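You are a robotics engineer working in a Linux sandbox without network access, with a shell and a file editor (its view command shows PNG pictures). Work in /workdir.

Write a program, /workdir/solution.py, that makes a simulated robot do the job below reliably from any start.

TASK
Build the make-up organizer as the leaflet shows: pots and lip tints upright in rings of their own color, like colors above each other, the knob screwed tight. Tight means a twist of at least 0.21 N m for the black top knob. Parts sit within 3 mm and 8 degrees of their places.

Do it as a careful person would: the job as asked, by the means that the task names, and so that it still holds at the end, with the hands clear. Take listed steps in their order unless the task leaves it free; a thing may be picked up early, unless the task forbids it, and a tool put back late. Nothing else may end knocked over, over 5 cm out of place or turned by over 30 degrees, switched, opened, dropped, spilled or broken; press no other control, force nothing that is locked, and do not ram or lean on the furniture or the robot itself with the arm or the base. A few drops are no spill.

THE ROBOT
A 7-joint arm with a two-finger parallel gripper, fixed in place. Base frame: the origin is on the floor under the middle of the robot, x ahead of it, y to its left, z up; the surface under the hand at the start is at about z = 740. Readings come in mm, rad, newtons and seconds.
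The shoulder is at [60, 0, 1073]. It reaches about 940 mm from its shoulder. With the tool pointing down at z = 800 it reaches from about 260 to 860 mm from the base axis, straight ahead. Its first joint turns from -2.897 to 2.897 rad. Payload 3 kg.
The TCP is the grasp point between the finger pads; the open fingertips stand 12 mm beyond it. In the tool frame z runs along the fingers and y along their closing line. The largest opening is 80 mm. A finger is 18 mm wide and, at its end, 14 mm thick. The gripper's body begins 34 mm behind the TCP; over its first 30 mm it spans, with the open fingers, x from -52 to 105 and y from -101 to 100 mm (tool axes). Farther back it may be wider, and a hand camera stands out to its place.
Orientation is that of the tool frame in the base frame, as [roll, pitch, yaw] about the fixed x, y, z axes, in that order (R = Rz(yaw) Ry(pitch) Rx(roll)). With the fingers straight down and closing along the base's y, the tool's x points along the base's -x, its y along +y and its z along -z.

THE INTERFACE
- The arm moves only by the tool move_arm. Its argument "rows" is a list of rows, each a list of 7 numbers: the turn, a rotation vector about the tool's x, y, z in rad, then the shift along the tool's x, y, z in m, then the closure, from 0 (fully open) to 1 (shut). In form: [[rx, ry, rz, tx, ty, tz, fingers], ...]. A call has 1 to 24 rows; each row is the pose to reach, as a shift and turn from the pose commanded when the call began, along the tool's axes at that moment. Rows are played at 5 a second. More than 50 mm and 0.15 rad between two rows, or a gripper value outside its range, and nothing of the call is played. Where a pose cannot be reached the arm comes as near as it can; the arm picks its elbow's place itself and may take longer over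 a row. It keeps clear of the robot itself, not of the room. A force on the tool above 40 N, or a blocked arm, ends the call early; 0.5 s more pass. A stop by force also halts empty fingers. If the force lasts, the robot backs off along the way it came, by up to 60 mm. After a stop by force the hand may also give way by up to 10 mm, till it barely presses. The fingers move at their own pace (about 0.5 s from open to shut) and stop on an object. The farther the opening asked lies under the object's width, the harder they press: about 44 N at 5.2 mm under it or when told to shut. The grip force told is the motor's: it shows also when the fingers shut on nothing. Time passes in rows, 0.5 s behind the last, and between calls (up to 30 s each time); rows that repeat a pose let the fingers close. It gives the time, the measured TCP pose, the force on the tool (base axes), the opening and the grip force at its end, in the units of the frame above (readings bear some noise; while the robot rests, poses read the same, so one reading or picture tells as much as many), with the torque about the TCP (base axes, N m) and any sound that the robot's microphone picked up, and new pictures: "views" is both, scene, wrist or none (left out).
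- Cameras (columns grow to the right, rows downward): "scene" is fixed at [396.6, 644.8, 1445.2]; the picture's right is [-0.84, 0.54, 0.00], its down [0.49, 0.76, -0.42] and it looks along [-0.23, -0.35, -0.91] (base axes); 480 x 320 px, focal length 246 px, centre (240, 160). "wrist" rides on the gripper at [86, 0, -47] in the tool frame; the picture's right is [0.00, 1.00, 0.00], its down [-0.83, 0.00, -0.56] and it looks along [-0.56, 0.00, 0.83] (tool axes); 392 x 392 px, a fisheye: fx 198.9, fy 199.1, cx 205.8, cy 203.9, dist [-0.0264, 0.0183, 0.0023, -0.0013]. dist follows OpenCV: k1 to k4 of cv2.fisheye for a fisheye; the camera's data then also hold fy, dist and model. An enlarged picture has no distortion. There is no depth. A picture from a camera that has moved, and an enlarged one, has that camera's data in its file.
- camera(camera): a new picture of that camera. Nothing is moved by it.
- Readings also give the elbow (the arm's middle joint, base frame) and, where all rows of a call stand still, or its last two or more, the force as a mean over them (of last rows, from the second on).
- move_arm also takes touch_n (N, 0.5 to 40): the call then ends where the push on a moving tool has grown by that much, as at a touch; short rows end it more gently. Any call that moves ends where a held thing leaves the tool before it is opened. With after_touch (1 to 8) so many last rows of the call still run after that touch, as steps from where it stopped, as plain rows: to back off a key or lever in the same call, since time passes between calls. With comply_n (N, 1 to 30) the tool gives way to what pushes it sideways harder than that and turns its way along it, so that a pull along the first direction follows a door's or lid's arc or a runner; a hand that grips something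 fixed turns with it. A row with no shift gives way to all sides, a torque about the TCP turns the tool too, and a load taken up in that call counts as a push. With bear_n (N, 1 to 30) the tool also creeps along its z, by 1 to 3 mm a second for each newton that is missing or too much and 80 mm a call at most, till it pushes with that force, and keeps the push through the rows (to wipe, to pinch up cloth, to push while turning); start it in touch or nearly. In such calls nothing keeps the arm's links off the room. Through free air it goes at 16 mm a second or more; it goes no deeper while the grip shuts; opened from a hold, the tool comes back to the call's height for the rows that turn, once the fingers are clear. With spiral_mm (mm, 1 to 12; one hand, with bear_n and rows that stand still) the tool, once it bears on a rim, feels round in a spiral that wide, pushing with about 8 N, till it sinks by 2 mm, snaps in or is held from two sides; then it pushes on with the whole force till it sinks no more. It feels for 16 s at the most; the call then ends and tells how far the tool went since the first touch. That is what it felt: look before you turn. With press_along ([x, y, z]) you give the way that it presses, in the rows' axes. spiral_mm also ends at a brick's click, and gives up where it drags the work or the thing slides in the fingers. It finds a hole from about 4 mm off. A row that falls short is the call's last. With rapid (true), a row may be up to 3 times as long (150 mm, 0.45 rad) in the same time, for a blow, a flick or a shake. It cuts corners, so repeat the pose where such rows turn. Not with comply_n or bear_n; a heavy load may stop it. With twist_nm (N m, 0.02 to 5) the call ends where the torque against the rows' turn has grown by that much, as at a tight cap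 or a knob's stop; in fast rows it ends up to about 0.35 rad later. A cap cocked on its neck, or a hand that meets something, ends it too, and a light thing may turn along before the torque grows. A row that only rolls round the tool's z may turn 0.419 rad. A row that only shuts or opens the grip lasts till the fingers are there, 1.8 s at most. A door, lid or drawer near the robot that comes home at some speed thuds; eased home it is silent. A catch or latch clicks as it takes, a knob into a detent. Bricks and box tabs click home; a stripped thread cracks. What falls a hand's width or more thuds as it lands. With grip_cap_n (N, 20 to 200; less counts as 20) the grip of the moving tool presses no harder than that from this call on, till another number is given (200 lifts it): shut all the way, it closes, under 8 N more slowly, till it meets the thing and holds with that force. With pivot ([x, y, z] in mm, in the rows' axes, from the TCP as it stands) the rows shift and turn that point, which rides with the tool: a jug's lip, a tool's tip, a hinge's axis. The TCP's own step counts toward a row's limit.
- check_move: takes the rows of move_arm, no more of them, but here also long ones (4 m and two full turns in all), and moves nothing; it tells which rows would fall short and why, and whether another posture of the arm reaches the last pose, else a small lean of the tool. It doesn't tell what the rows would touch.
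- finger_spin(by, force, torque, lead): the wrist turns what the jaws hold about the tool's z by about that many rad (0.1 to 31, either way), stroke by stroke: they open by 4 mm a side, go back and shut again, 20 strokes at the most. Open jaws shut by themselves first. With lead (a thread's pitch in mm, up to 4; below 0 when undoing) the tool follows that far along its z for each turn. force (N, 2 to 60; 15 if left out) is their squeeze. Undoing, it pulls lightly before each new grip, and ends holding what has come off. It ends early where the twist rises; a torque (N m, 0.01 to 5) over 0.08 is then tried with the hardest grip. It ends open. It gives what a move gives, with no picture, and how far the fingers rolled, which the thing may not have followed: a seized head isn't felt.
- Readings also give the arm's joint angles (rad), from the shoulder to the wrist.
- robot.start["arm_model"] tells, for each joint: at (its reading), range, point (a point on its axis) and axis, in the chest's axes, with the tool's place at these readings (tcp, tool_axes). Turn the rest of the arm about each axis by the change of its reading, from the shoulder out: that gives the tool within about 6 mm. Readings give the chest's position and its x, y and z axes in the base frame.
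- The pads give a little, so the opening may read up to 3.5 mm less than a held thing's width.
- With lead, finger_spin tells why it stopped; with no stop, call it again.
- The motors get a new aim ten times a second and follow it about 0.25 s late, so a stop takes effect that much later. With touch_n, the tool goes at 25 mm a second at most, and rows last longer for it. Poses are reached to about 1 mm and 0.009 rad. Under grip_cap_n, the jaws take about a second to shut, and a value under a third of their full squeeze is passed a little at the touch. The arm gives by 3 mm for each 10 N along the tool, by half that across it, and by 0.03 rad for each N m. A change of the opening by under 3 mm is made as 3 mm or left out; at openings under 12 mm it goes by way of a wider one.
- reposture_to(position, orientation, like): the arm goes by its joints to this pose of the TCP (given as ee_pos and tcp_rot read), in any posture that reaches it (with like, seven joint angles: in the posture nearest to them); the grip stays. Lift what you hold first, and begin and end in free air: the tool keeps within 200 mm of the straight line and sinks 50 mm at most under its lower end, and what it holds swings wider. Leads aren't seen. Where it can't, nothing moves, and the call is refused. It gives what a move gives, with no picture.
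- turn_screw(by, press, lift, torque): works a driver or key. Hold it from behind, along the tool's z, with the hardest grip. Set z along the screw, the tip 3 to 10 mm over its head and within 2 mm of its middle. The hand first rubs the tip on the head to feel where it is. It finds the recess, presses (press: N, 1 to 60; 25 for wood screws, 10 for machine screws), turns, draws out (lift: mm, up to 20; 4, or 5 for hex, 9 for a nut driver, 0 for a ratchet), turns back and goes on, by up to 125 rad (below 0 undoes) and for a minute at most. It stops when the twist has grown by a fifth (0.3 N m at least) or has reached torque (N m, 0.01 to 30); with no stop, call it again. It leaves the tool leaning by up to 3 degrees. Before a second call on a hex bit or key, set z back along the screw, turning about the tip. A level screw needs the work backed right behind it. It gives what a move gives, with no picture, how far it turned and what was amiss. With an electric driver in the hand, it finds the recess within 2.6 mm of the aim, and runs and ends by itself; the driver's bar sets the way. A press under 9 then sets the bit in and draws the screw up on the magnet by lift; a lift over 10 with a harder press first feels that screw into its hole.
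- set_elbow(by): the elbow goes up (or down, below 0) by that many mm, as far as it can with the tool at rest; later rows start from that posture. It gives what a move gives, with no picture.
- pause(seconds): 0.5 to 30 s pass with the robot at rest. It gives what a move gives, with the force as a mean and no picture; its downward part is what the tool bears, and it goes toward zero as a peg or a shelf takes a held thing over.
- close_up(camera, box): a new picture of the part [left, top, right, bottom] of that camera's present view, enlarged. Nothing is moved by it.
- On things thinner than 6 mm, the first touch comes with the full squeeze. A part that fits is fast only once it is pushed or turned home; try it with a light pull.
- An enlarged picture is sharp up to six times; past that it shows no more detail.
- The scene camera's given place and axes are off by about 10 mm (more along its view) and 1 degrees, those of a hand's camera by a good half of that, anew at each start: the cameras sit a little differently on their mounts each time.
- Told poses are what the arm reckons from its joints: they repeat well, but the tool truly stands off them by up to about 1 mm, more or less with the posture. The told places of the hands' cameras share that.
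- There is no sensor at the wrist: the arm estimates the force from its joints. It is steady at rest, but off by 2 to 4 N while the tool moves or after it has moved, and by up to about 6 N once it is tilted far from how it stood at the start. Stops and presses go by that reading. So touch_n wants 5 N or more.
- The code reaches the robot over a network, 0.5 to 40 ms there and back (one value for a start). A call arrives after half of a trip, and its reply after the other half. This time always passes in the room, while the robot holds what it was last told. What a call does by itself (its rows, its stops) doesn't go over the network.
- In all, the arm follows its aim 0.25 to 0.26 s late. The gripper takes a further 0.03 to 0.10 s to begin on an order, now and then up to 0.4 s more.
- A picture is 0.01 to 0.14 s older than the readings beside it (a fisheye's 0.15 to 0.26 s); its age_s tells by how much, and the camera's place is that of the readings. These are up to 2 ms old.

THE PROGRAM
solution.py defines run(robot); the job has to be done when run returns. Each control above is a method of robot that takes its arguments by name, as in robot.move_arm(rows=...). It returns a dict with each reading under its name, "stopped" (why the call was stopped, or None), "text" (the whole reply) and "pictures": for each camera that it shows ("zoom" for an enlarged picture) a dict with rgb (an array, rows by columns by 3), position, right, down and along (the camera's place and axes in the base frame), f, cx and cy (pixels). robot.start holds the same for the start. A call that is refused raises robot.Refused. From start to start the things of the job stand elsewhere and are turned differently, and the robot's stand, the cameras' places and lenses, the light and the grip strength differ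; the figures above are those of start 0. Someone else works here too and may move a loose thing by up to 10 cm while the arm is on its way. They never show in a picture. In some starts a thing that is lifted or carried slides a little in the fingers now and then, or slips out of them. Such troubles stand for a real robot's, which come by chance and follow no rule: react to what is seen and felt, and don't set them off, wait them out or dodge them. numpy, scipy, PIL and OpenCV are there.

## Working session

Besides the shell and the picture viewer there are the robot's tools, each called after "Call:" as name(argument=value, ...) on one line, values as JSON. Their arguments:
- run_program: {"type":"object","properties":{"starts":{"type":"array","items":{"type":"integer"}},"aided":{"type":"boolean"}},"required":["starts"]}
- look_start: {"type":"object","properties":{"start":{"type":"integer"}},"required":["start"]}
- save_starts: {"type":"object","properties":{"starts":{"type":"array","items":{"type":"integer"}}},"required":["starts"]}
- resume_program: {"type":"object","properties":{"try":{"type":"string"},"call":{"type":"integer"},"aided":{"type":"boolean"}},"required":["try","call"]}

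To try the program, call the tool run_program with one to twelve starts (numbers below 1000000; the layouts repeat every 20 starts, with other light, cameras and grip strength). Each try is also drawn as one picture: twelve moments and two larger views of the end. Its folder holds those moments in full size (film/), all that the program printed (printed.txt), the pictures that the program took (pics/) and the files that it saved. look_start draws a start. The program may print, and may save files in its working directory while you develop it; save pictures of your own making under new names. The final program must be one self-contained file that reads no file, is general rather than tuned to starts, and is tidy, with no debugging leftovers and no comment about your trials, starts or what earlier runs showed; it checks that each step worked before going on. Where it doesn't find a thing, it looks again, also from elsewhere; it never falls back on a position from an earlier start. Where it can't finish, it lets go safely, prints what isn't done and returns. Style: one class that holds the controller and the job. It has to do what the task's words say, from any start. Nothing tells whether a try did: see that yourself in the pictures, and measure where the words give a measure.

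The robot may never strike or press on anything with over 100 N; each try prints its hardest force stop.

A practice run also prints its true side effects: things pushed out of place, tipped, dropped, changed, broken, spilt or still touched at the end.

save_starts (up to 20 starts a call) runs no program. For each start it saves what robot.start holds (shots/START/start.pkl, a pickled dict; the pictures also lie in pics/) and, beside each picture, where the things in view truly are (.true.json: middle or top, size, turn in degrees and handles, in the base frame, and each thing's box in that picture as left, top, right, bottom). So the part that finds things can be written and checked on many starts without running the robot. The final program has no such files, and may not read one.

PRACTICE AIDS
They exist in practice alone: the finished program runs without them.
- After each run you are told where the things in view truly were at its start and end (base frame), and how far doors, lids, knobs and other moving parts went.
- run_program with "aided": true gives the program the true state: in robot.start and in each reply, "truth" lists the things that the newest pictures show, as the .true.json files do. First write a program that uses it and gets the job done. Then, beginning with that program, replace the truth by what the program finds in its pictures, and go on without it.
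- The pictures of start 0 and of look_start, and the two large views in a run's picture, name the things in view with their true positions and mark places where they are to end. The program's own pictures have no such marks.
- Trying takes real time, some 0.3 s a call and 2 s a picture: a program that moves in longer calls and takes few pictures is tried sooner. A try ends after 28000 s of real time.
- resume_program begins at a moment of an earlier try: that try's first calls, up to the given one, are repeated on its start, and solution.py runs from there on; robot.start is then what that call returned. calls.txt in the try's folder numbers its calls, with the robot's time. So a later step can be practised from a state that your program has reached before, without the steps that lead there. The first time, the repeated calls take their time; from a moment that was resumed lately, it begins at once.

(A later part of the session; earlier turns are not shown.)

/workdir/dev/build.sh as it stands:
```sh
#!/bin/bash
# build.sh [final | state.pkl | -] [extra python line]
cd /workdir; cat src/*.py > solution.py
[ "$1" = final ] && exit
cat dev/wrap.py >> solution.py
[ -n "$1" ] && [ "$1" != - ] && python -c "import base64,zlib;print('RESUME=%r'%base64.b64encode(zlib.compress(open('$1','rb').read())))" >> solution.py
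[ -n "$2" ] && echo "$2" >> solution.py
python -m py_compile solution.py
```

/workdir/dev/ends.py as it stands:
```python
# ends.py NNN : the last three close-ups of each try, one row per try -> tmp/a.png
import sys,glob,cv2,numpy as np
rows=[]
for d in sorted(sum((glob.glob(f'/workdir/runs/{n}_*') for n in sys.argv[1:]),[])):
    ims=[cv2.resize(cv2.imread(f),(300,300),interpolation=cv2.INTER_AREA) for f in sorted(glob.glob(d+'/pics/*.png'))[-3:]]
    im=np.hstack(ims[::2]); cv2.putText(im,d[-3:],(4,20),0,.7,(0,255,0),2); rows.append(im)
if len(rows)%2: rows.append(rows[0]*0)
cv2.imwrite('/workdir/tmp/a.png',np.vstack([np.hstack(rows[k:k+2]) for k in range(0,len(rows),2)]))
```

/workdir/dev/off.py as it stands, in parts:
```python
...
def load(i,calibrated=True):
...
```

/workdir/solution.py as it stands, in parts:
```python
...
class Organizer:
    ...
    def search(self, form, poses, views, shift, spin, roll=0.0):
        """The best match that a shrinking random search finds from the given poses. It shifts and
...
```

View /workdir/tmp/ends_76_77.png

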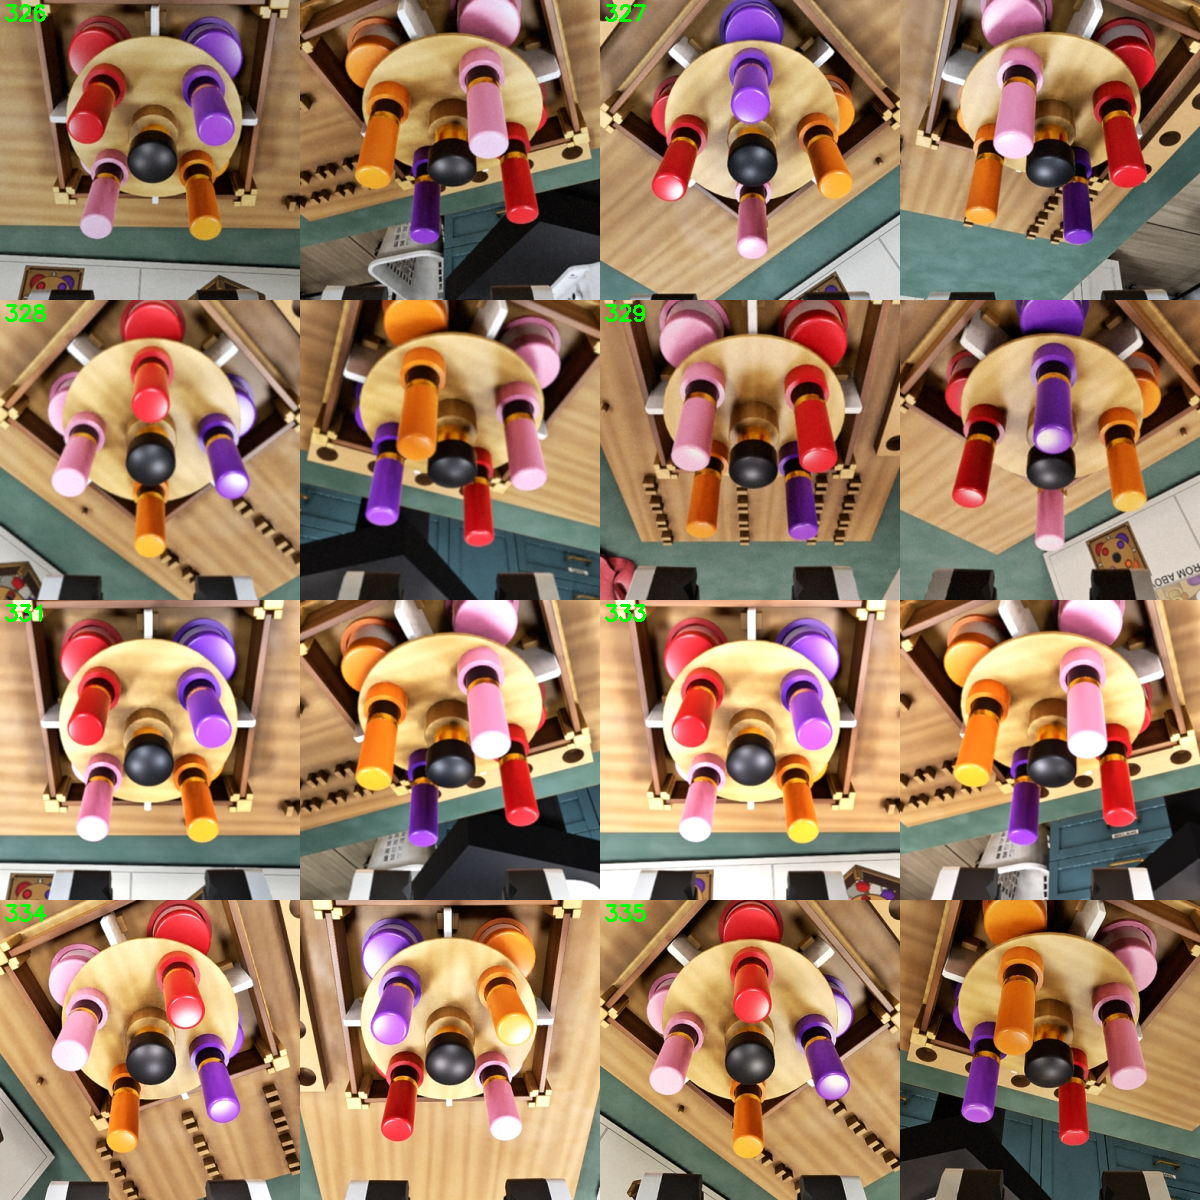

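View /workdir/tmp/end_329.png

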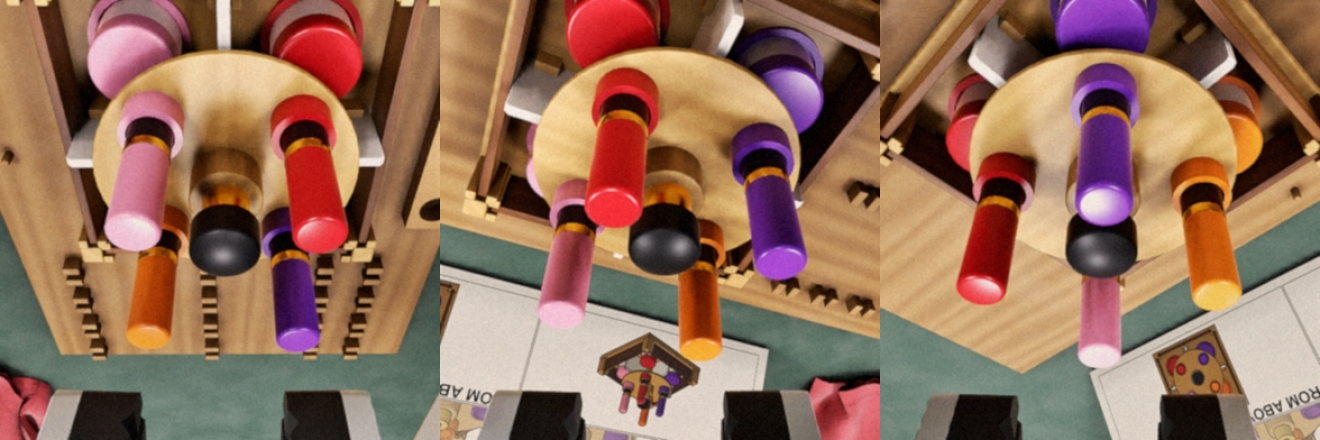

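View /workdir/tmp/seq_328.png

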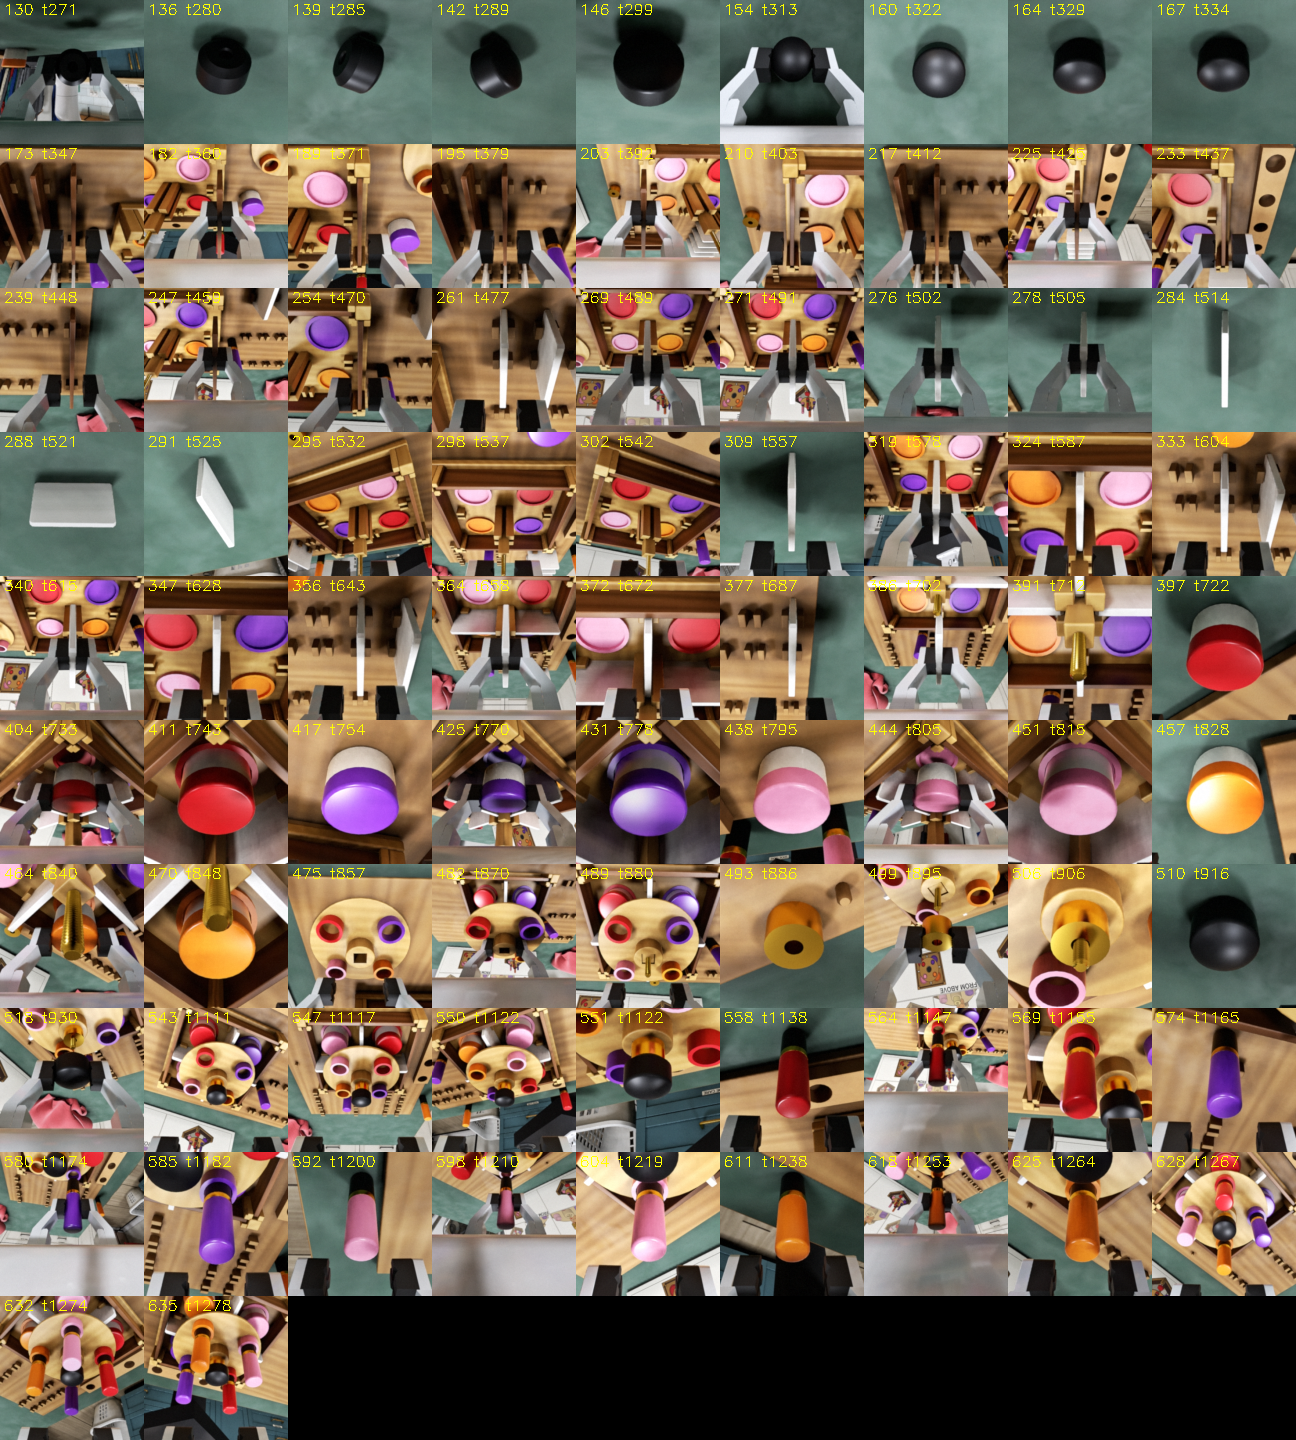

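```bash
cd /workdir; cat dev/wrap.py; cat dev/off.py | head -50; dev/build.sh - "TROUBLES=2; WALL=20000; LIMIT=640"
```

```text
# ======== dev wrapper
import pickle, time, base64, zlib, traceback
np.set_printoptions(precision=2, suppress=True, linewidth=200)
class Counting:
    def __init__(s, r, start, n): s.r=r; s.n=n; s.start=start; s.Refused=r.Refused; s.wall=0; s.t0=time.time(); s.n0=n; s.truth=[]
    def __getattr__(s, k):
        f=getattr(s.r,k)
        def g(**kw):
            if s.n>LIMIT+s.n0 or time.time()-s.t0>WALL: raise KeyboardInterrupt
            s.n+=1; t=time.time(); out=f(**kw); s.wall+=time.time()-t
            if k=='finger_spin' or 'spiral_mm' in kw or out.get('sound') or (out.get('stopped') and 'as much' not in out['stopped']) or (k=='check_move' and 'short' in out['text']): LOG.append(f"   [{s.n} {k}] {out.get('stopped')} | {out.get('sound')} | {out['text'][:120] if k=='check_move' else (out['ee_pos'],out['text'][out['text'].find('chest axes')+60:][-200:].replace(chr(10),'; ')) if k!='move_arm' or 'spiral_mm' in kw else ''}")
            if out.get('truth'): s.truth=out['truth']
            if k=='reposture_to': LOG.append(f"   [{s.n} reposture] {out['joint angles']}")
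            return out
        return g
FRESH=False; SURVEY=False; FORCE=[]; LOG=[]; LIMIT=750; WALL=2100; TROUBLES=4
def desc(T):
    return 'None' if T is None else f"{T[:3,3].round(1)} ax{T[:3,2].round(3)} yaw{np.degrees(np.arctan2(T[1,0],T[0,0])):.1f}"
class Dev(Organizer):
    count=0; pending=None; dropped=[]
    def log(s,*a): LOG.append(f"{s.robot.n:4d} t{s.reading['t']:.0f} "+' '.join(str(x) for x in a))
    def develop(s,shot,wrist=True):
        p=super().develop(shot,wrist); p.jpg=cv2.imencode('.png',shot['rgb'])[1]; p.call=s.robot.n; return p
    def keep(s,tag,pictures,**kw):
        ps=[Record(**{k:v for k,v in vars(p).items() if k not in('lab','hsv','likeness','eye','depth','vacant')}) for p in pictures]
        name=f'{s.robot.n:04d}_{tag}.pkl'
        pickle.dump(dict(pictures=ps,state=s.state(),**kw),open(name,'wb'))
    def state(s):
        return dict(base=s.base,board=s.board,site=s.site,mount=s.mount,aim=s.aim,opening=s.opening,fixtures=s.fixtures,leaflet=s.leaflet,n=s.robot.n,reading={k:v for k,v in s.reading.items() if k!='pictures'},
                    parts=[{k:v for k,v in vars(p).items() if k in('pose','seen','done','tries')} for p in s.parts],held=[i for i,p in enumerate(s.parts) if p is s.held],
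                    grip=s.grip and Record(**{k:v for k,v in vars(s.grip).items() if k!='points'}),start={k:(v if k!='pictures' else {'wrist':{**v['wrist'],'rgb':np.zeros(v['wrist']['rgb'].shape[:2]+(0,))}}) for k,v in s.robot.start.items()})
    def snap(s,*a):
        s.last=super().snap(*a); return s.last
    def fit(s,*a,**k):
        r=super().fit(*a,**k); s.fits=getattr(s,'fits',[])[-50:]+[(a[1],*r)]; return r
    def feel_height(s):
        z=s.site[2,3]; r=super().feel_height(); s.log('feel_height',r,round(z,1),s.site[2,3].round(1)); return r
    def find_leaflet(s,P):
        s.keep('survey',P); super().find_leaflet(P); lf=s.leaflet[0]; s.log('leaflet',round(lf[0]-lf[3]),round(lf[2],3))
    def calibrate(s,P,**k):
        q=super().calibrate(P,**k); s.log('calibrate',round(q,2),s.site[:3,3],s.mount[:3,3]); return q
    def spot_base(s,*a):
        r=super().spot_base(*a); s.log('spot_base',round(r[0],2),desc(r[1])); return r
    def find_in_holders(s,P):
        super().find_in_holders(P)
        s.log('holders',[(round(float(q),2),p.pose is not None and round(float(p.pose[0,3]),1)) for (a,T,q),p in zip(s.fits[-8:],s.parts)])
    def locate(s,part,P,lo,hi,hints=(),decoys=()):
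        t=time.process_time(); r=super().locate(part,P,lo,hi,hints,decoys); s.log('locate',part.name,round(r[0],2),desc(r[1]),s.tru(r[1]) if r[1] is not None and len(P)<6 else '',f'{time.process_time()-t:.1f}s')
        if len(P)<6: s.keep('locate',P,part=part.name,result=r,box=(lo,hi),hints=hints,truth=s.robot.truth)
        return r
    def confirm(s,part,T):
        r=super().confirm(part,T); a,F,q=s.fits[-1]; m=s.match(part.shape,F[None],s.views([s.last],s.obstacles(part)))[0]
        s.log('confirm',part.name,'FAIL' if r is None else 'ok',f'sup {q:.2f} match {m:.2f} d',(F-T)[:3,3].round(1),round(turn_of(F[:3,:3]@T[:3,:3].T)[2]*1e3)); s.keep('confirm',[s.last],part=part.name,expected=T,result=(q,F)); return r
    def plan(s,part,stance):
        t=time.process_time(); g=super().plan(part,stance)
        if g: T=part.pose@g.pose; s.log('PLAN',part.name,stance,f'risk {g.risk:.1f} w{g.width} at',inv(g.pose)[:3,3].round(1),f'lean {np.arcsin(T[2,0]):.2f} head {np.degrees(np.arctan2(-T[0,1],T[1,1])):.0f} {time.process_time()-t:.1f}s')
        else: s.log('PLAN',part.name,stance,f'none {time.process_time()-t:.1f}s')
        return g
    def take(s,part,grip):
        super().take(part,grip); s.log('took',s.reading['opening'],s.tru(s.tool()@inv(grip.pose)) if 0 else '')
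    def drag(s,part):
        t=time.process_time(); r=super().drag(part); s.log('DRAG',part.name,r,desc(part.pose)); return r
    def plan_drag(s,part):
        t=time.process_time(); r=super().plan_drag(part); s.log('plan_drag',desc(r[1]),r[0],r[2],f'{time.process_time()-t:.1f}s'); return r
    def travel(s,end,opening=None):
        k=[i for i,p in enumerate(s.parts) if p is s.held]
        if k and k[0] in s.force and k[0] not in s.dropped:
            s.dropped=s.dropped+k; way=s.route(s.aim,end); poses=[]
            for stop in way: poses+=s.line(stop,start=poses[-1] if poses else None)
            n=int(np.random.default_rng(int(s.reading['t']*10)).uniform(.15,1)*len(poses)); rows=s.rows(poses[max(0,n-18):n+2]) if n<=18 else None
            if rows is None: s.play(poses[:n-18]); rows=s.rows(poses[n-18:n+2])
            for r in rows[-2:]: r[6]=float(max(0,1-(s.reading['opening']+5)/80))
            s.reading=s.robot.move_arm(rows=rows+rows[-1:]*2,views='none'); s.aim=s.tool(); lost,s.held=s.held,None; lost.seen=(s.aim@inv(s.grip.pose))[:3,3]; s.opening=s.reading['opening']
            s.log('FORCED DROP',lost.name,n,len(poses),lost.seen.round()); raise RuntimeError('forced')
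        return super().travel(end,opening)
    def tru(s,T):
        if not s.robot.truth: return ''
        e,t=min(((carry(inv(s.site),t['centre'])-T[:3,3],t) for t in s.robot.truth),key=lambda x:np.linalg.norm(x[0]))
        return f" TRUE{(e@s.tool()[:3,:3]).round(1)} tilt {t['tilt']}/{np.degrees(np.arccos(T[2,2].clip(-1,1))):.0f}" if np.linalg.norm(e)<60 else ''
    def gauge(s,p):
        a=s.grip.settled; s.keep('gauge',[p],part=s.held.name,before=a,expected=s.tool()@inv(a),result=(0,None)); s.fits=[]; r=super().gauge(p); A,B=inv(a),inv(s.grip.pose); T=inv(s.tool()); w=max(s.fits[1:],key=lambda f:f[2]); W=T@w[1]
        s.log('gauge','SLID' if r else '',f'sup {s.fits[0][2]:.2f} d',(B-A)[:3,3].round(1),(turn_of(B[:3,:3]@A[:3,:3].T)*1e3).round(),f'wide {w[2]:.2f}',(W-A)[:3,3].round(1),(turn_of(W[:3,:3]@A[:3,:3].T)*1e3).round(),s.tru(s.tool()@B))
        f=f'{s.robot.n:04d}_gauge.pkl'; d=pickle.load(open(f,'rb')); d['result']=(0,s.tool()@B); pickle.dump(d,open(f,'wb')); return r
    def hover(s,stance):
        r=super().hover(stance); T=s.aim; s.log('hover',r[0],r[1][:3,3].round(),f'lean {np.arcsin(T[2,0]):.2f} head {np.degrees(np.arctan2(-T[0,1],T[1,1])):.0f}'); return r
    def align(s,T,p):
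        r=super().align(T,p); a,F,q=s.fits[-1]; s.log(f'align sup {q:.2f}',(r-T)[:3,3].round(1),(turn_of(r[:3,:3]@T[:3,:3].T)*1e3).round()); return r
    def settle(s,goal,lever=0):
        n=s.robot.n; super().settle(goal,lever); T=s.tool(); s.log('settle',s.robot.n-n,(T-goal)[:3,3].round(1),(turn_of(T[:3,:3]@goal[:3,:3].T)*1e3).round())
    def height_over(s,T):
        h=super().height_over(T)
        if s.pending!=s.robot.n: s.log('height',(s.tool()@inv(s.grip.pose)-T)[:3,3].round(1),'F',(np.array(s.reading['wrist_force'])@s.aim[:3,:3].T@s.aim[:3,:3]@s.site[:3,:3]).round(1),'M',(np.array(s.reading['torque'])@s.site[:3,:3]).round(2))
        s.pending=s.robot.n; return h
    def insert(s,T):
        r=super().insert(T)
        if not r: s.log('insert MISSED')
        return r
    def track_base(s):
        a=s.base; super().track_base(); s.log('track_base',[round(f[2],2) for f in s.fits[-2:]],desc(s.fits[-1][1]),'->',desc(s.base))
    def lift(s,h):
        r=super().lift(h)
        if not r: s.log('STUCK',s.reading['wrist_force'])
        return r
    def lower(s,T):
        s.pending=s.robot.n; return super().lower(T)
    def rate(s,part,*a,**k):
        r=super().rate(part,*a,**k)
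        if part.done: s.log('rate',part.name,round(r[0],2),desc(r[1]))
        return r
    def leave(s,stance,T):
        p=s.held; super().leave(stance,T); s.log('== delivered',p.name,stance,p.done,'' if p.done else desc(p.pose))
    def advance(s,parts):
        pickle.dump(s.state(),open(f'{s.robot.n:04d}_state.pkl','wb'))
        if SURVEY: raise KeyboardInterrupt
        s.troubles=getattr(s,'troubles',0)
        if s.troubles>TROUBLES: raise KeyboardInterrupt
        try: super().advance(parts)
        except Exception as e: s.log('!! TROUBLE',repr(e),'' if type(e) in(RuntimeError,LookupError) else traceback.format_exc()[-600:]); s.troubles+='forced' not in repr(e); raise
    def survey(s,*a,**k):
        if not (RESUME and s.count==0): super().survey(*a,**k)
        s.count+=1
    def find_site(s): return [] if RESUME else super().find_site()
RESUME=None
def run(robot):
    st=RESUME and pickle.loads(zlib.decompress(base64.b64decode(RESUME))); t=time.time()
    o=Dev(Counting(robot,st['start'] if st else robot.start,st['n'] if st else 0))
    g=np.random.default_rng(int(abs(robot.start['pictures']['scene']['position'][0])*100)) if not st else None
    o.force=FORCE if isinstance(FORCE,list) else [int(g.choice(c)) for c in FORCE]
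    if st:
        o.board=st.get('board',(st.get('board_hue'),.46))
        for k in('site','mount','aim','opening','fixtures','reading'): setattr(o,k,st.get(k,26))
        o.leaflet=st.get('leaflet') or o.fixtures[-22:]; o.base=st.get('base',np.eye(4)); o.fixtures=BOARD_SOLIDS+slid(BASE_SOLIDS,o.base)
        for p,d in zip(o.parts,st['parts']): vars(p).update(d)
        if FRESH: o.reading=robot.start; o.aim=o.tool(); o.opening=robot.start['opening']
    try: o.work()
    except KeyboardInterrupt: print('ABORTED')
    except Exception: print(traceback.format_exc()[-900:])
    finally:
        print(f"calls {o.robot.n} sim {o.reading['t']:.0f}s wall {time.time()-t:.0f}s in calls {o.robot.wall:.0f}s; missed {sum('MISSED' in l for l in LOG)} slid {sum('SLID' in l for l in LOG)} fail {sum('FAIL' in l for l in LOG)}")
        open('log.txt','w').write('\n'.join(LOG)+'\n'); pickle.dump(o.state(),open('end.pkl','wb'))
import pickle,sys,glob,time
sys.path.insert(0,'/workdir')
exec(''.join(open(f).read() for f in sorted(glob.glob('/workdir/src/*.py'))))
np.set_printoptions(precision=2,suppress=True,linewidth=170)
def load(i,calibrated=True):
    S,st,B=pickle.load(open(f'/workdir/data/s{i}.pkl','rb')); o=Organizer(Record(start=st)); P={}
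    for p in S:
        if p['box'] is None: continue
        q=o.develop(p); q.tool=p['T']; q.opening=80; q.rgb=p['rgb']; P[p['name']]=q
    o.set_site(B); o.fixtures=BOARD_SOLIDS+BASE_SOLIDS
    if calibrated:
        o.quality=o.calibrate([P[n] for n in('a_0','b_0','c_0','d_0')])
    return o,P,st,B
def draw(o,p,items,solids=(),sc=2,reach=1.5,rgb=None):
    im=cv2.resize((p.rgb if rgb is None else rgb)[:,:,::-1],None,fx=sc,fy=sc,interpolation=cv2.INTER_CUBIC); E=inv(o.eye(p))
    for form,T in items:
        e=o.measure(p,form,T,reach,solids)
        for X,col in((e.points,(0,255,0)),(e.points+e.across*e.miss[:,None],(255,255,0))):
            c=carry(E,X); u=(c[:,:2]/c[:,2:]*p.focal+p.centre)*sc
            for a,b in u.astype(int): cv2.circle(im,(a,b),1 if col[0]==0 else 0,col,-1)
    return im
def mont(ims,cols,out='/workdir/tmp/a.png'):
    ims=list(ims)
    while len(ims)%cols: ims.append(ims[0]*0)
    cv2.imwrite(out,np.vstack([np.hstack(ims[k:k+cols]) for k in range(0,len(ims),cols)]))
def revive(p):
    rgb=p.rgb.astype(np.float32)/255
    p.lab=cv2.GaussianBlur(cv2.cvtColor(rgb,cv2.COLOR_RGB2Lab),(0,0),0.7); p.hsv=cv2.cvtColor(cv2.GaussianBlur(rgb,(0,0),0.9),cv2.COLOR_RGB2HSV); return p
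def blank(site,mount):
    o=Organizer(Record(start=pickle.load(open('/workdir/data/s0.pkl','rb'))[1])); o.set_site(site); o.mount=mount; o.fixtures=BOARD_SOLIDS+BASE_SOLIDS; return o
def part_of(o,name): return [p for p in o.parts if p.name==name][0]
def unpack(f):
    d=pickle.load(open(f,'rb')); st=d['state'] if 'state' in d else d; o=Organizer(Record(start=st['start']))
    for k in('site','mount','aim','opening','fixtures','reading','grip'): setattr(o,k,st[k])
    o.leaflet=st.get('leaflet') or o.fixtures[-22:]; o.base=st.get('base',np.eye(4)); o.fixtures=BOARD_SOLIDS+slid(BASE_SOLIDS,o.base)
    o.board=st['board'] if 'board' in st else old_board(f)
    for p,q in zip(o.parts,st['parts']): vars(p).update(q)
    o.held=o.parts[st['held'][0]] if st['held'] else None
    for p in d.get('pictures',[]): p.rgb=cv2.imdecode(p.jpg,1); revive(p)
    return o,d.get('pictures'),d
def outline(o,p,items,sc=1.3,text=''):
    im=cv2.resize(p.rgb[:,:,::-1],None,fx=sc,fy=sc,interpolation=cv2.INTER_CUBIC); E=inv(o.eye(p)); p=o.views([p],[])[0]
    for form,T,col,solids in items:
        if T is None: continue
        e=o.measure(p,form,T,8,solids); c=carry(E,e.points); u=(c[:,:2]/c[:,2:]*p.focal+p.centre)*sc
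        for a,b in u.astype(int): cv2.circle(im,(a,b),1,col,-1)
    cv2.putText(im,text,(3,14),0,.5,(0,255,255)); return im
_boards={}
def old_board(f):
    import os; r=os.path.dirname(f)
```

Call:
run_program(starts=[317,328], aided=true)

```text
start 317: the program ran to its end; ended at 1299 s after 593 calls; force stops 0; side effects: none; picture: runs/078_start317/film.png
truly, at the start (base frame, mm): long side rail middle [368.0, 721.0, 767.0], turned 45.0 degrees; white divider middle [258.0, 612.0, 775.0], turned 45.0 degrees; long side rail middle [392.0, 697.0, 767.0], turned 45.0 degrees; white divider middle [283.0, 587.0, 775.0], turned 45.0 degrees; long side rail middle [417.0, 672.0, 767.0], turned 45.0 degrees; white divider middle [308.0, 562.0, 775.0], turned 45.0 degrees; long side rail middle [442.0, 647.0, 767.0], turned 45.0 degrees; white divider middle [332.0, 537.0, 775.0], turned 45.0 degrees; red blush pot middle [735.0, 325.0, 756.0], turned -55.0 degrees; pink blush pot middle [407.0, 334.0, 756.0], turned -129.0 degrees; orange blush pot middle [637.0, 257.0, 768.0], turned 60.0 degrees; purple blush pot middle [474.0, 261.0, 756.0], turned -110.0 degrees; round upper tier middle [691.0, 422.0, 763.0], turned 45.0 degrees; brass collar middle [621.0, 587.0, 759.0], turned 3.0 degrees; red lip tint middle [267.0, 476.0, 775.0], turned 164.0 degrees; pink lip tint middle [323.0, 428.0, 775.0], turned 77.0 degrees
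truly, at the end (base frame, mm): long side rail middle [556.0, 442.0, 781.0], turned 45.0 degrees; white divider middle [468.0, 529.0, 789.0], turned -45.0 degrees; long side rail middle [556.0, 556.0, 781.0], turned 135.0 degrees; white divider middle [468.0, 469.0, 789.0], turned -135.0 degrees; long side rail middle [441.0, 441.0, 781.0], turned 135.0 degrees; white divider middle [529.0, 529.0, 789.0], turned 45.0 degrees; long side rail middle [440.0, 555.0, 781.0], turned 45.0 degrees; white divider middle [529.0, 469.0, 789.0], turned -45.0 degrees; red blush pot middle [498.0, 439.0, 782.0], turned -99.0 degrees; pink blush pot middle [559.0, 499.0, 782.0], turned -9.0 degrees; orange blush pot middle [498.0, 558.0, 782.0], turned -175.0 degrees; purple blush pot middle [438.0, 498.0, 782.0], turned 176.0 degrees; round upper tier middle [498.0, 499.0, 829.0], turned -46.0 degrees; brass collar middle [498.0, 498.0, 847.0], turned 2.0 degrees; red lip tint middle [497.0, 454.0, 857.0], turned 163.0 degrees; pink lip tint middle [544.0, 498.0, 857.0], turned 107.0 degrees
The organizer is built.
calls 593 sim 1299s wall 1507s in calls 1271s; missed 1 slid 1 fail 0

start 328: the program ran to its end; ended at 1191 s after 589 calls; force stops 0; side effects: none; picture: runs/078_start328/film.png
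truly, at the start (base frame, mm): long side rail middle [226.0, 721.0, 767.0], turned 45.0 degrees; white divider middle [117.0, 612.0, 775.0], turned 45.0 degrees; long side rail middle [251.0, 697.0, 767.0], turned 45.0 degrees; white divider middle [141.0, 587.0, 775.0], turned 45.0 degrees; long side rail middle [276.0, 672.0, 767.0], turned 45.0 degrees; white divider middle [166.0, 562.0, 775.0], turned 45.0 degrees; long side rail middle [300.0, 647.0, 767.0], turned 45.0 degrees; white divider middle [191.0, 537.0, 775.0], turned 45.0 degrees; red blush pot middle [563.0, 269.0, 756.0], turned 174.0 degrees; pink blush pot middle [376.0, 313.0, 768.0], turned -45.0 degrees; orange blush pot middle [469.0, 194.0, 756.0], turned 12.0 degrees; purple blush pot middle [431.0, 368.0, 768.0], turned -45.0 degrees; round upper tier middle [549.0, 422.0, 763.0], turned 45.0 degrees; brass collar middle [445.0, 609.0, 759.0], turned -148.0 degrees; red lip tint middle [293.0, 315.0, 775.0], turned 162.0 degrees; pink lip tint middle [351.0, 262.0, 775.0], turned -114.0 degrees
truly, at the end (base frame, mm): long side rail middle [299.0, 555.0, 781.0], turned 45.0 degrees; white divider middle [327.0, 529.0, 789.0], turned -45.0 degrees; long side rail middle [300.0, 441.0, 781.0], turned -45.0 degrees; white divider middle [388.0, 529.0, 789.0], turned -135.0 degrees; long side rail middle [415.0, 442.0, 781.0], turned -135.0 degrees; white divider middle [388.0, 469.0, 789.0], turned 135.0 degrees; long side rail middle [414.0, 556.0, 781.0], turned -45.0 degrees; white divider middle [326.0, 468.0, 789.0], turned 45.0 degrees; pink blush pot middle [417.0, 498.0, 782.0], turned -75.0 degrees; orange blush pot middle [357.0, 558.0, 782.0], turned 72.0 degrees; purple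 blush pot middle [298.0, 499.0, 782.0], turned -90.0 degrees; round upper tier middle [358.0, 499.0, 829.0], turned -45.0 degrees; brass collar middle [357.0, 498.0, 847.0], turned -145.0 degrees; red lip tint middle [357.0, 453.0, 857.0], turned -176.0 degrees; pink lip tint middle [402.0, 498.0, 857.0], turned -75.0 degrees; orange lip tint middle [358.0, 543.0, 857.0], turned -66.0 degrees
The organizer is built.
calls 589 sim 1191s wall 1381s in calls 1171s; missed 0 slid 2 fail 0
```

```bash
cd /workdir && dev/build.sh final && cmp solution.py tmp/solution_075.py && echo restored; grep -h SLID runs/078_*/log.txt | cut -c1-200; cat > tmp/diag.py <<'E'
import glob,json,re,cv2,numpy as np
from scipy.spatial.transform import Rotation as R
np.set_printoptions(precision=3,suppress=True)
rows=[]
for run,want in (('074_start317',(260,262,268,270,310)),('076_start328',(269,271,276,278,340))):
    fs=sorted(glob.glob(f'runs/{run}/pics/*_zoom.png'),key=lambda f:int(re.search(r'(\d+)_zoom',f)[1]))
    calls=[int(l.split()[0]) for l in open(f'runs/{run}/calls.txt') if 'close_up' in l]
    ims=[]
    for f,c in zip(fs,calls):
        if c in want:
            j=json.load(open(f[:-4]+'.json')); print(run,c,np.array(j['position']),np.array(j['along']),np.array(j['right']),j['f'])
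            im=cv2.resize(cv2.imread(f),(280,280),interpolation=cv2.INTER_AREA); cv2.putText(im,str(c),(3,14),0,.5,(0,255,255)); ims.append(im)
    rows.append(np.hstack(ims))
cv2.imwrite('tmp/a.png',np.vstack(rows))
E
python tmp/diag.py; sed -n 268,277p runs/076_start328/calls.txt | tr '\n' ';'; sed -n 260,269p runs/074_start317/calls.txt | tr '\n' ';'; sed -n '/def raw_pictures/,$p' dev/off.py
```

```text
restored
 179 t417 gauge SLID sup 0.42 d [-0.7 -0.2 -1.3] [  0. 166.  -3.] wide 0.82 [-0.7 -0.2 -1.3] [  0. 166.  -3.]  TRUE[ 1.9 -0.1  1.1] tilt 11/10
 183 t364 gauge SLID sup 0.60 d [ 0.6 -0.1 -5.7] [ -0. -47.   2.] wide 0.76 [-8.  -0.1 -3.1] [  -1. -119.    2.]  TRUE[-0.1 -0.6  5.6] tilt 0/3
 210 t407 gauge SLID sup 0.65 d [ 1.1 -0.1 -5.2] [ -1. -40.   2.] wide 0.76 [-6.3 -0.2 -3.1] [ -1. -49.   1.]  TRUE[-0.6  0.2  5. ] tilt 0/2
074_start317 260 [388.9 391.1 910.8] [ 0.478  0.48  -0.736] [-0.705  0.709  0.004] 365.8
074_start317 262 [389.1 391.6 908.6] [ 0.492  0.49  -0.719] [-0.704  0.711  0.003] 349.6
074_start317 268 [ 71.9 645.  832.9] [ 0.473  0.484 -0.736] [-0.71   0.705  0.007] 354.6
074_start317 270 [ 73.4 645.9 833. ] [ 0.446  0.458 -0.769] [-0.71   0.704  0.008] 338.4
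074_start317 310 [392.8 390.5 918.6] [ 0.43   0.44  -0.788] [-0.712  0.702  0.004] 364.9
076_start328 269 [256.2 394.9 919.7] [ 0.426  0.434 -0.794] [-0.712  0.703  0.003] 346.9
076_start328 271 [257.5 396.9 922.3] [ 0.399  0.415 -0.818] [-0.714  0.7    0.007] 340.9
076_start328 276 [-62.5 651.6 844.7] [ 0.409  0.408 -0.817] [-0.709  0.706 -0.002] 338.4
076_start328 278 [-60.  655.8 854.3] [ 0.354  0.35  -0.867] [-0.704  0.71  -0.001] 335.6
076_start328 340 [251.  391.2 916.8] [ 0.433  0.439 -0.787] [-0.709  0.705  0.003] 355.7
268 488.6 s move_arm;269 488.6 s close_up;270 491.2 s move_arm;271 491.2 s close_up;272 493.4 s move_arm;273 494.8 s move_arm;274 499.5 s move_arm;275 502.0 s move_arm;276 502.0 s close_up;277 505.3 s move_arm;260 557.4 s close_up;261 560.0 s move_arm;262 560.1 s close_up;263 561.8 s move_arm;264 562.9 s move_arm;265 564.2 s move_arm;266 569.0 s move_arm;267 571.5 s move_arm;268 571.6 s close_up;269 574.6 s move_arm;def raw_pictures(o,run,lo,hi):
    import json,re
    fs=sorted(glob.glob(f'/workdir/runs/{run}/pics/*_zoom.png'),key=lambda f:int(re.search(r'(\d+)_zoom',f)[1]))
    calls=[int(l.split()[0]) for l in open(f'/workdir/runs/{run}/calls.txt') if 'close_up' in l]; P=[]
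    for f,c in zip(fs,calls):
        if lo<=c<=hi:
            j=json.load(open(f[:-3]+'json')); j['rgb']=cv2.imread(f)[:,:,::-1].copy(); p=o.develop(j); p.rgb=j['rgb']; p.opening=80; p.call=c
            p.tool=p.told@inv(pose(CAMERA,np.c_[(0,1,0),np.cross(unit(VIEW),(0,1,0)),unit(VIEW)])); P.append(p)
    return P
```

View /workdir/tmp/a.png

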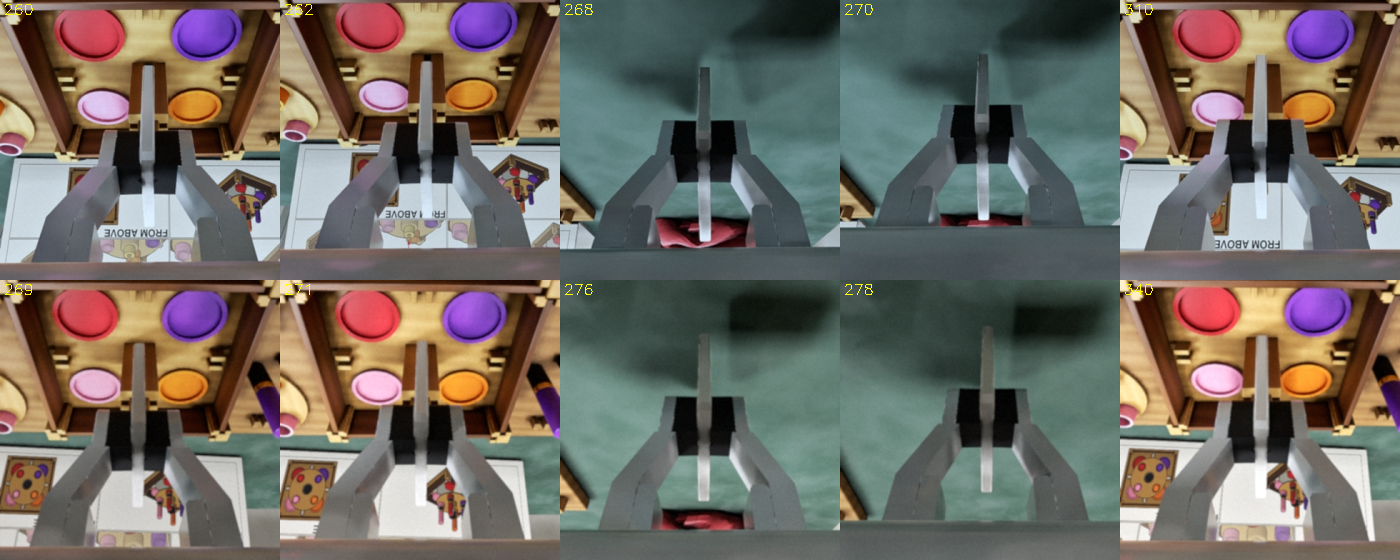

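Call:
run_program(starts=[343,357])

```text
start 343: the program ran to its end; ended at 1433 s after 712 calls; force stops 0; side effects: none; picture: runs/079_start343/film.png
truly, at the start (base frame, mm): long side rail middle [262.0, 545.0, 767.0], turned 45.0 degrees; white divider middle [152.0, 435.0, 775.0], turned 45.0 degrees; long side rail middle [286.0, 520.0, 767.0], turned 45.0 degrees; white divider middle [177.0, 410.0, 775.0], turned 45.0 degrees; long side rail middle [311.0, 495.0, 767.0], turned 45.0 degrees; white divider middle [201.0, 385.0, 775.0], turned 45.0 degrees; long side rail middle [336.0, 470.0, 767.0], turned 45.0 degrees; white divider middle [226.0, 361.0, 775.0], turned 45.0 degrees; red blush pot middle [434.0, 1.0, 760.0], turned -37.0 degrees; pink blush pot middle [448.0, 126.0, 768.0], turned -62.0 degrees; orange blush pot middle [594.0, 67.0, 756.0], turned -155.0 degrees; purple blush pot middle [467.0, 191.0, 768.0], turned -45.0 degrees; round upper tier middle [608.0, 231.0, 763.0], turned -59.0 degrees; brass collar middle [509.0, 451.0, 750.0], turned -47.0 degrees; red lip tint middle [134.0, 325.0, 775.0], turned -18.0 degrees; pink lip tint middle [310.0, 135.0, 749.0], turned -53.0 degrees
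truly, at the end (base frame, mm): long side rail middle [335.0, 264.0, 781.0], turned 135.0 degrees; white divider middle [362.0, 352.0, 789.0], turned 135.0 degrees; long side rail middle [449.0, 264.0, 781.0], turned 45.0 degrees; white divider middle [362.0, 292.0, 789.0], turned -135.0 degrees; long side rail middle [335.0, 379.0, 781.0], turned -135.0 degrees; white divider middle [422.0, 351.0, 789.0], turned 45.0 degrees; long side rail middle [449.0, 378.0, 781.0], turned 135.0 degrees; white divider middle [422.0, 292.0, 789.0], turned -45.0 degrees; red blush pot middle [392.0, 261.0, 782.0], turned -143.0 degrees; pink blush pot middle [451.0, 321.0, 782.0], turned -47.0 degrees; orange blush pot middle [392.0, 381.0, 782.0], turned -140.0 degrees; purple blush pot middle [332.0, 321.0, 782.0], turned 151.0 degrees; round upper tier middle [392.0, 321.0, 829.0], turned -45.0 degrees; brass collar middle [392.0, 321.0, 847.0], turned 172.0 degrees; red lip tint middle [392.0, 276.0, 857.0], turned -28.0 degrees; pink lip tint middle [438.0, 321.0, 857.0], turned 158.0 degrees
The organizer is built.

start 357: the program ran to its end; ended at 1293 s after 674 calls; force stops 0; side effects: none; picture: runs/079_start357/film.png
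truly, at the start (base frame, mm): long side rail middle [368.0, 721.0, 767.0], turned 45.0 degrees; white divider middle [258.0, 612.0, 775.0], turned 45.0 degrees; long side rail middle [392.0, 697.0, 767.0], turned 45.0 degrees; white divider middle [283.0, 587.0, 775.0], turned 45.0 degrees; long side rail middle [417.0, 672.0, 767.0], turned 45.0 degrees; white divider middle [307.0, 562.0, 775.0], turned 45.0 degrees; long side rail middle [442.0, 647.0, 767.0], turned 45.0 degrees; white divider middle [332.0, 537.0, 775.0], turned 45.0 degrees; red blush pot middle [735.0, 325.0, 756.0], turned -55.0 degrees; pink blush pot middle [407.0, 334.0, 756.0], turned -129.0 degrees; orange blush pot middle [637.0, 257.0, 768.0], turned 60.0 degrees; purple blush pot middle [474.0, 261.0, 756.0], turned -110.0 degrees; round upper tier middle [691.0, 422.0, 763.0], turned 45.0 degrees; brass collar middle [621.0, 587.0, 759.0], turned 3.0 degrees; red lip tint middle [266.0, 476.0, 775.0], turned 164.0 degrees; pink lip tint middle [323.0, 428.0, 775.0], turned 77.0 degrees
truly, at the end (base frame, mm): long side rail middle [555.0, 441.0, 781.0], turned 45.0 degrees; white divider middle [468.0, 529.0, 789.0], turned -45.0 degrees; long side rail middle [556.0, 556.0, 781.0], turned 135.0 degrees; white divider middle [468.0, 469.0, 789.0], turned -135.0 degrees; long side rail middle [441.0, 441.0, 781.0], turned 135.0 degrees; white divider middle [529.0, 530.0, 789.0], turned 45.0 degrees; long side rail middle [441.0, 555.0, 781.0], turned 45.0 degrees; white divider middle [529.0, 468.0, 789.0], turned -45.0 degrees; red blush pot middle [498.0, 439.0, 782.0], turned -99.0 degrees; pink blush pot middle [559.0, 498.0, 782.0], turned 97.0 degrees; orange blush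 pot middle [498.0, 558.0, 782.0], turned 75.0 degrees; purple blush pot middle [440.0, 499.0, 782.0], turned -170.0 degrees; round upper tier middle [499.0, 498.0, 829.0], turned -45.0 degrees; brass collar middle [499.0, 498.0, 847.0], turned -24.0 degrees; red lip tint middle [498.0, 453.0, 857.0], turned 164.0 degrees; pink lip tint middle [544.0, 498.0, 857.0], turned 77.0 degrees
The organizer is built.
```

```bash
cd /workdir && python dev/ends.py 079 && cmp solution.py tmp/solution_075.py && tail -4 solution.py
```

```text
def run(robot):
    Organizer(robot).work()
```

View /workdir/tmp/a.png

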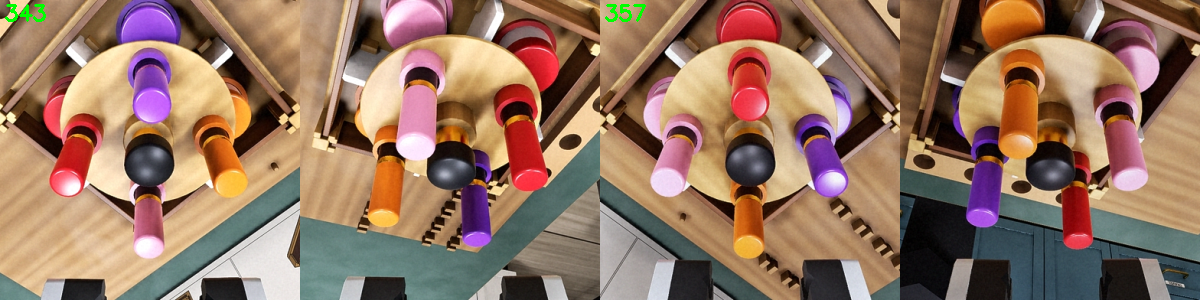

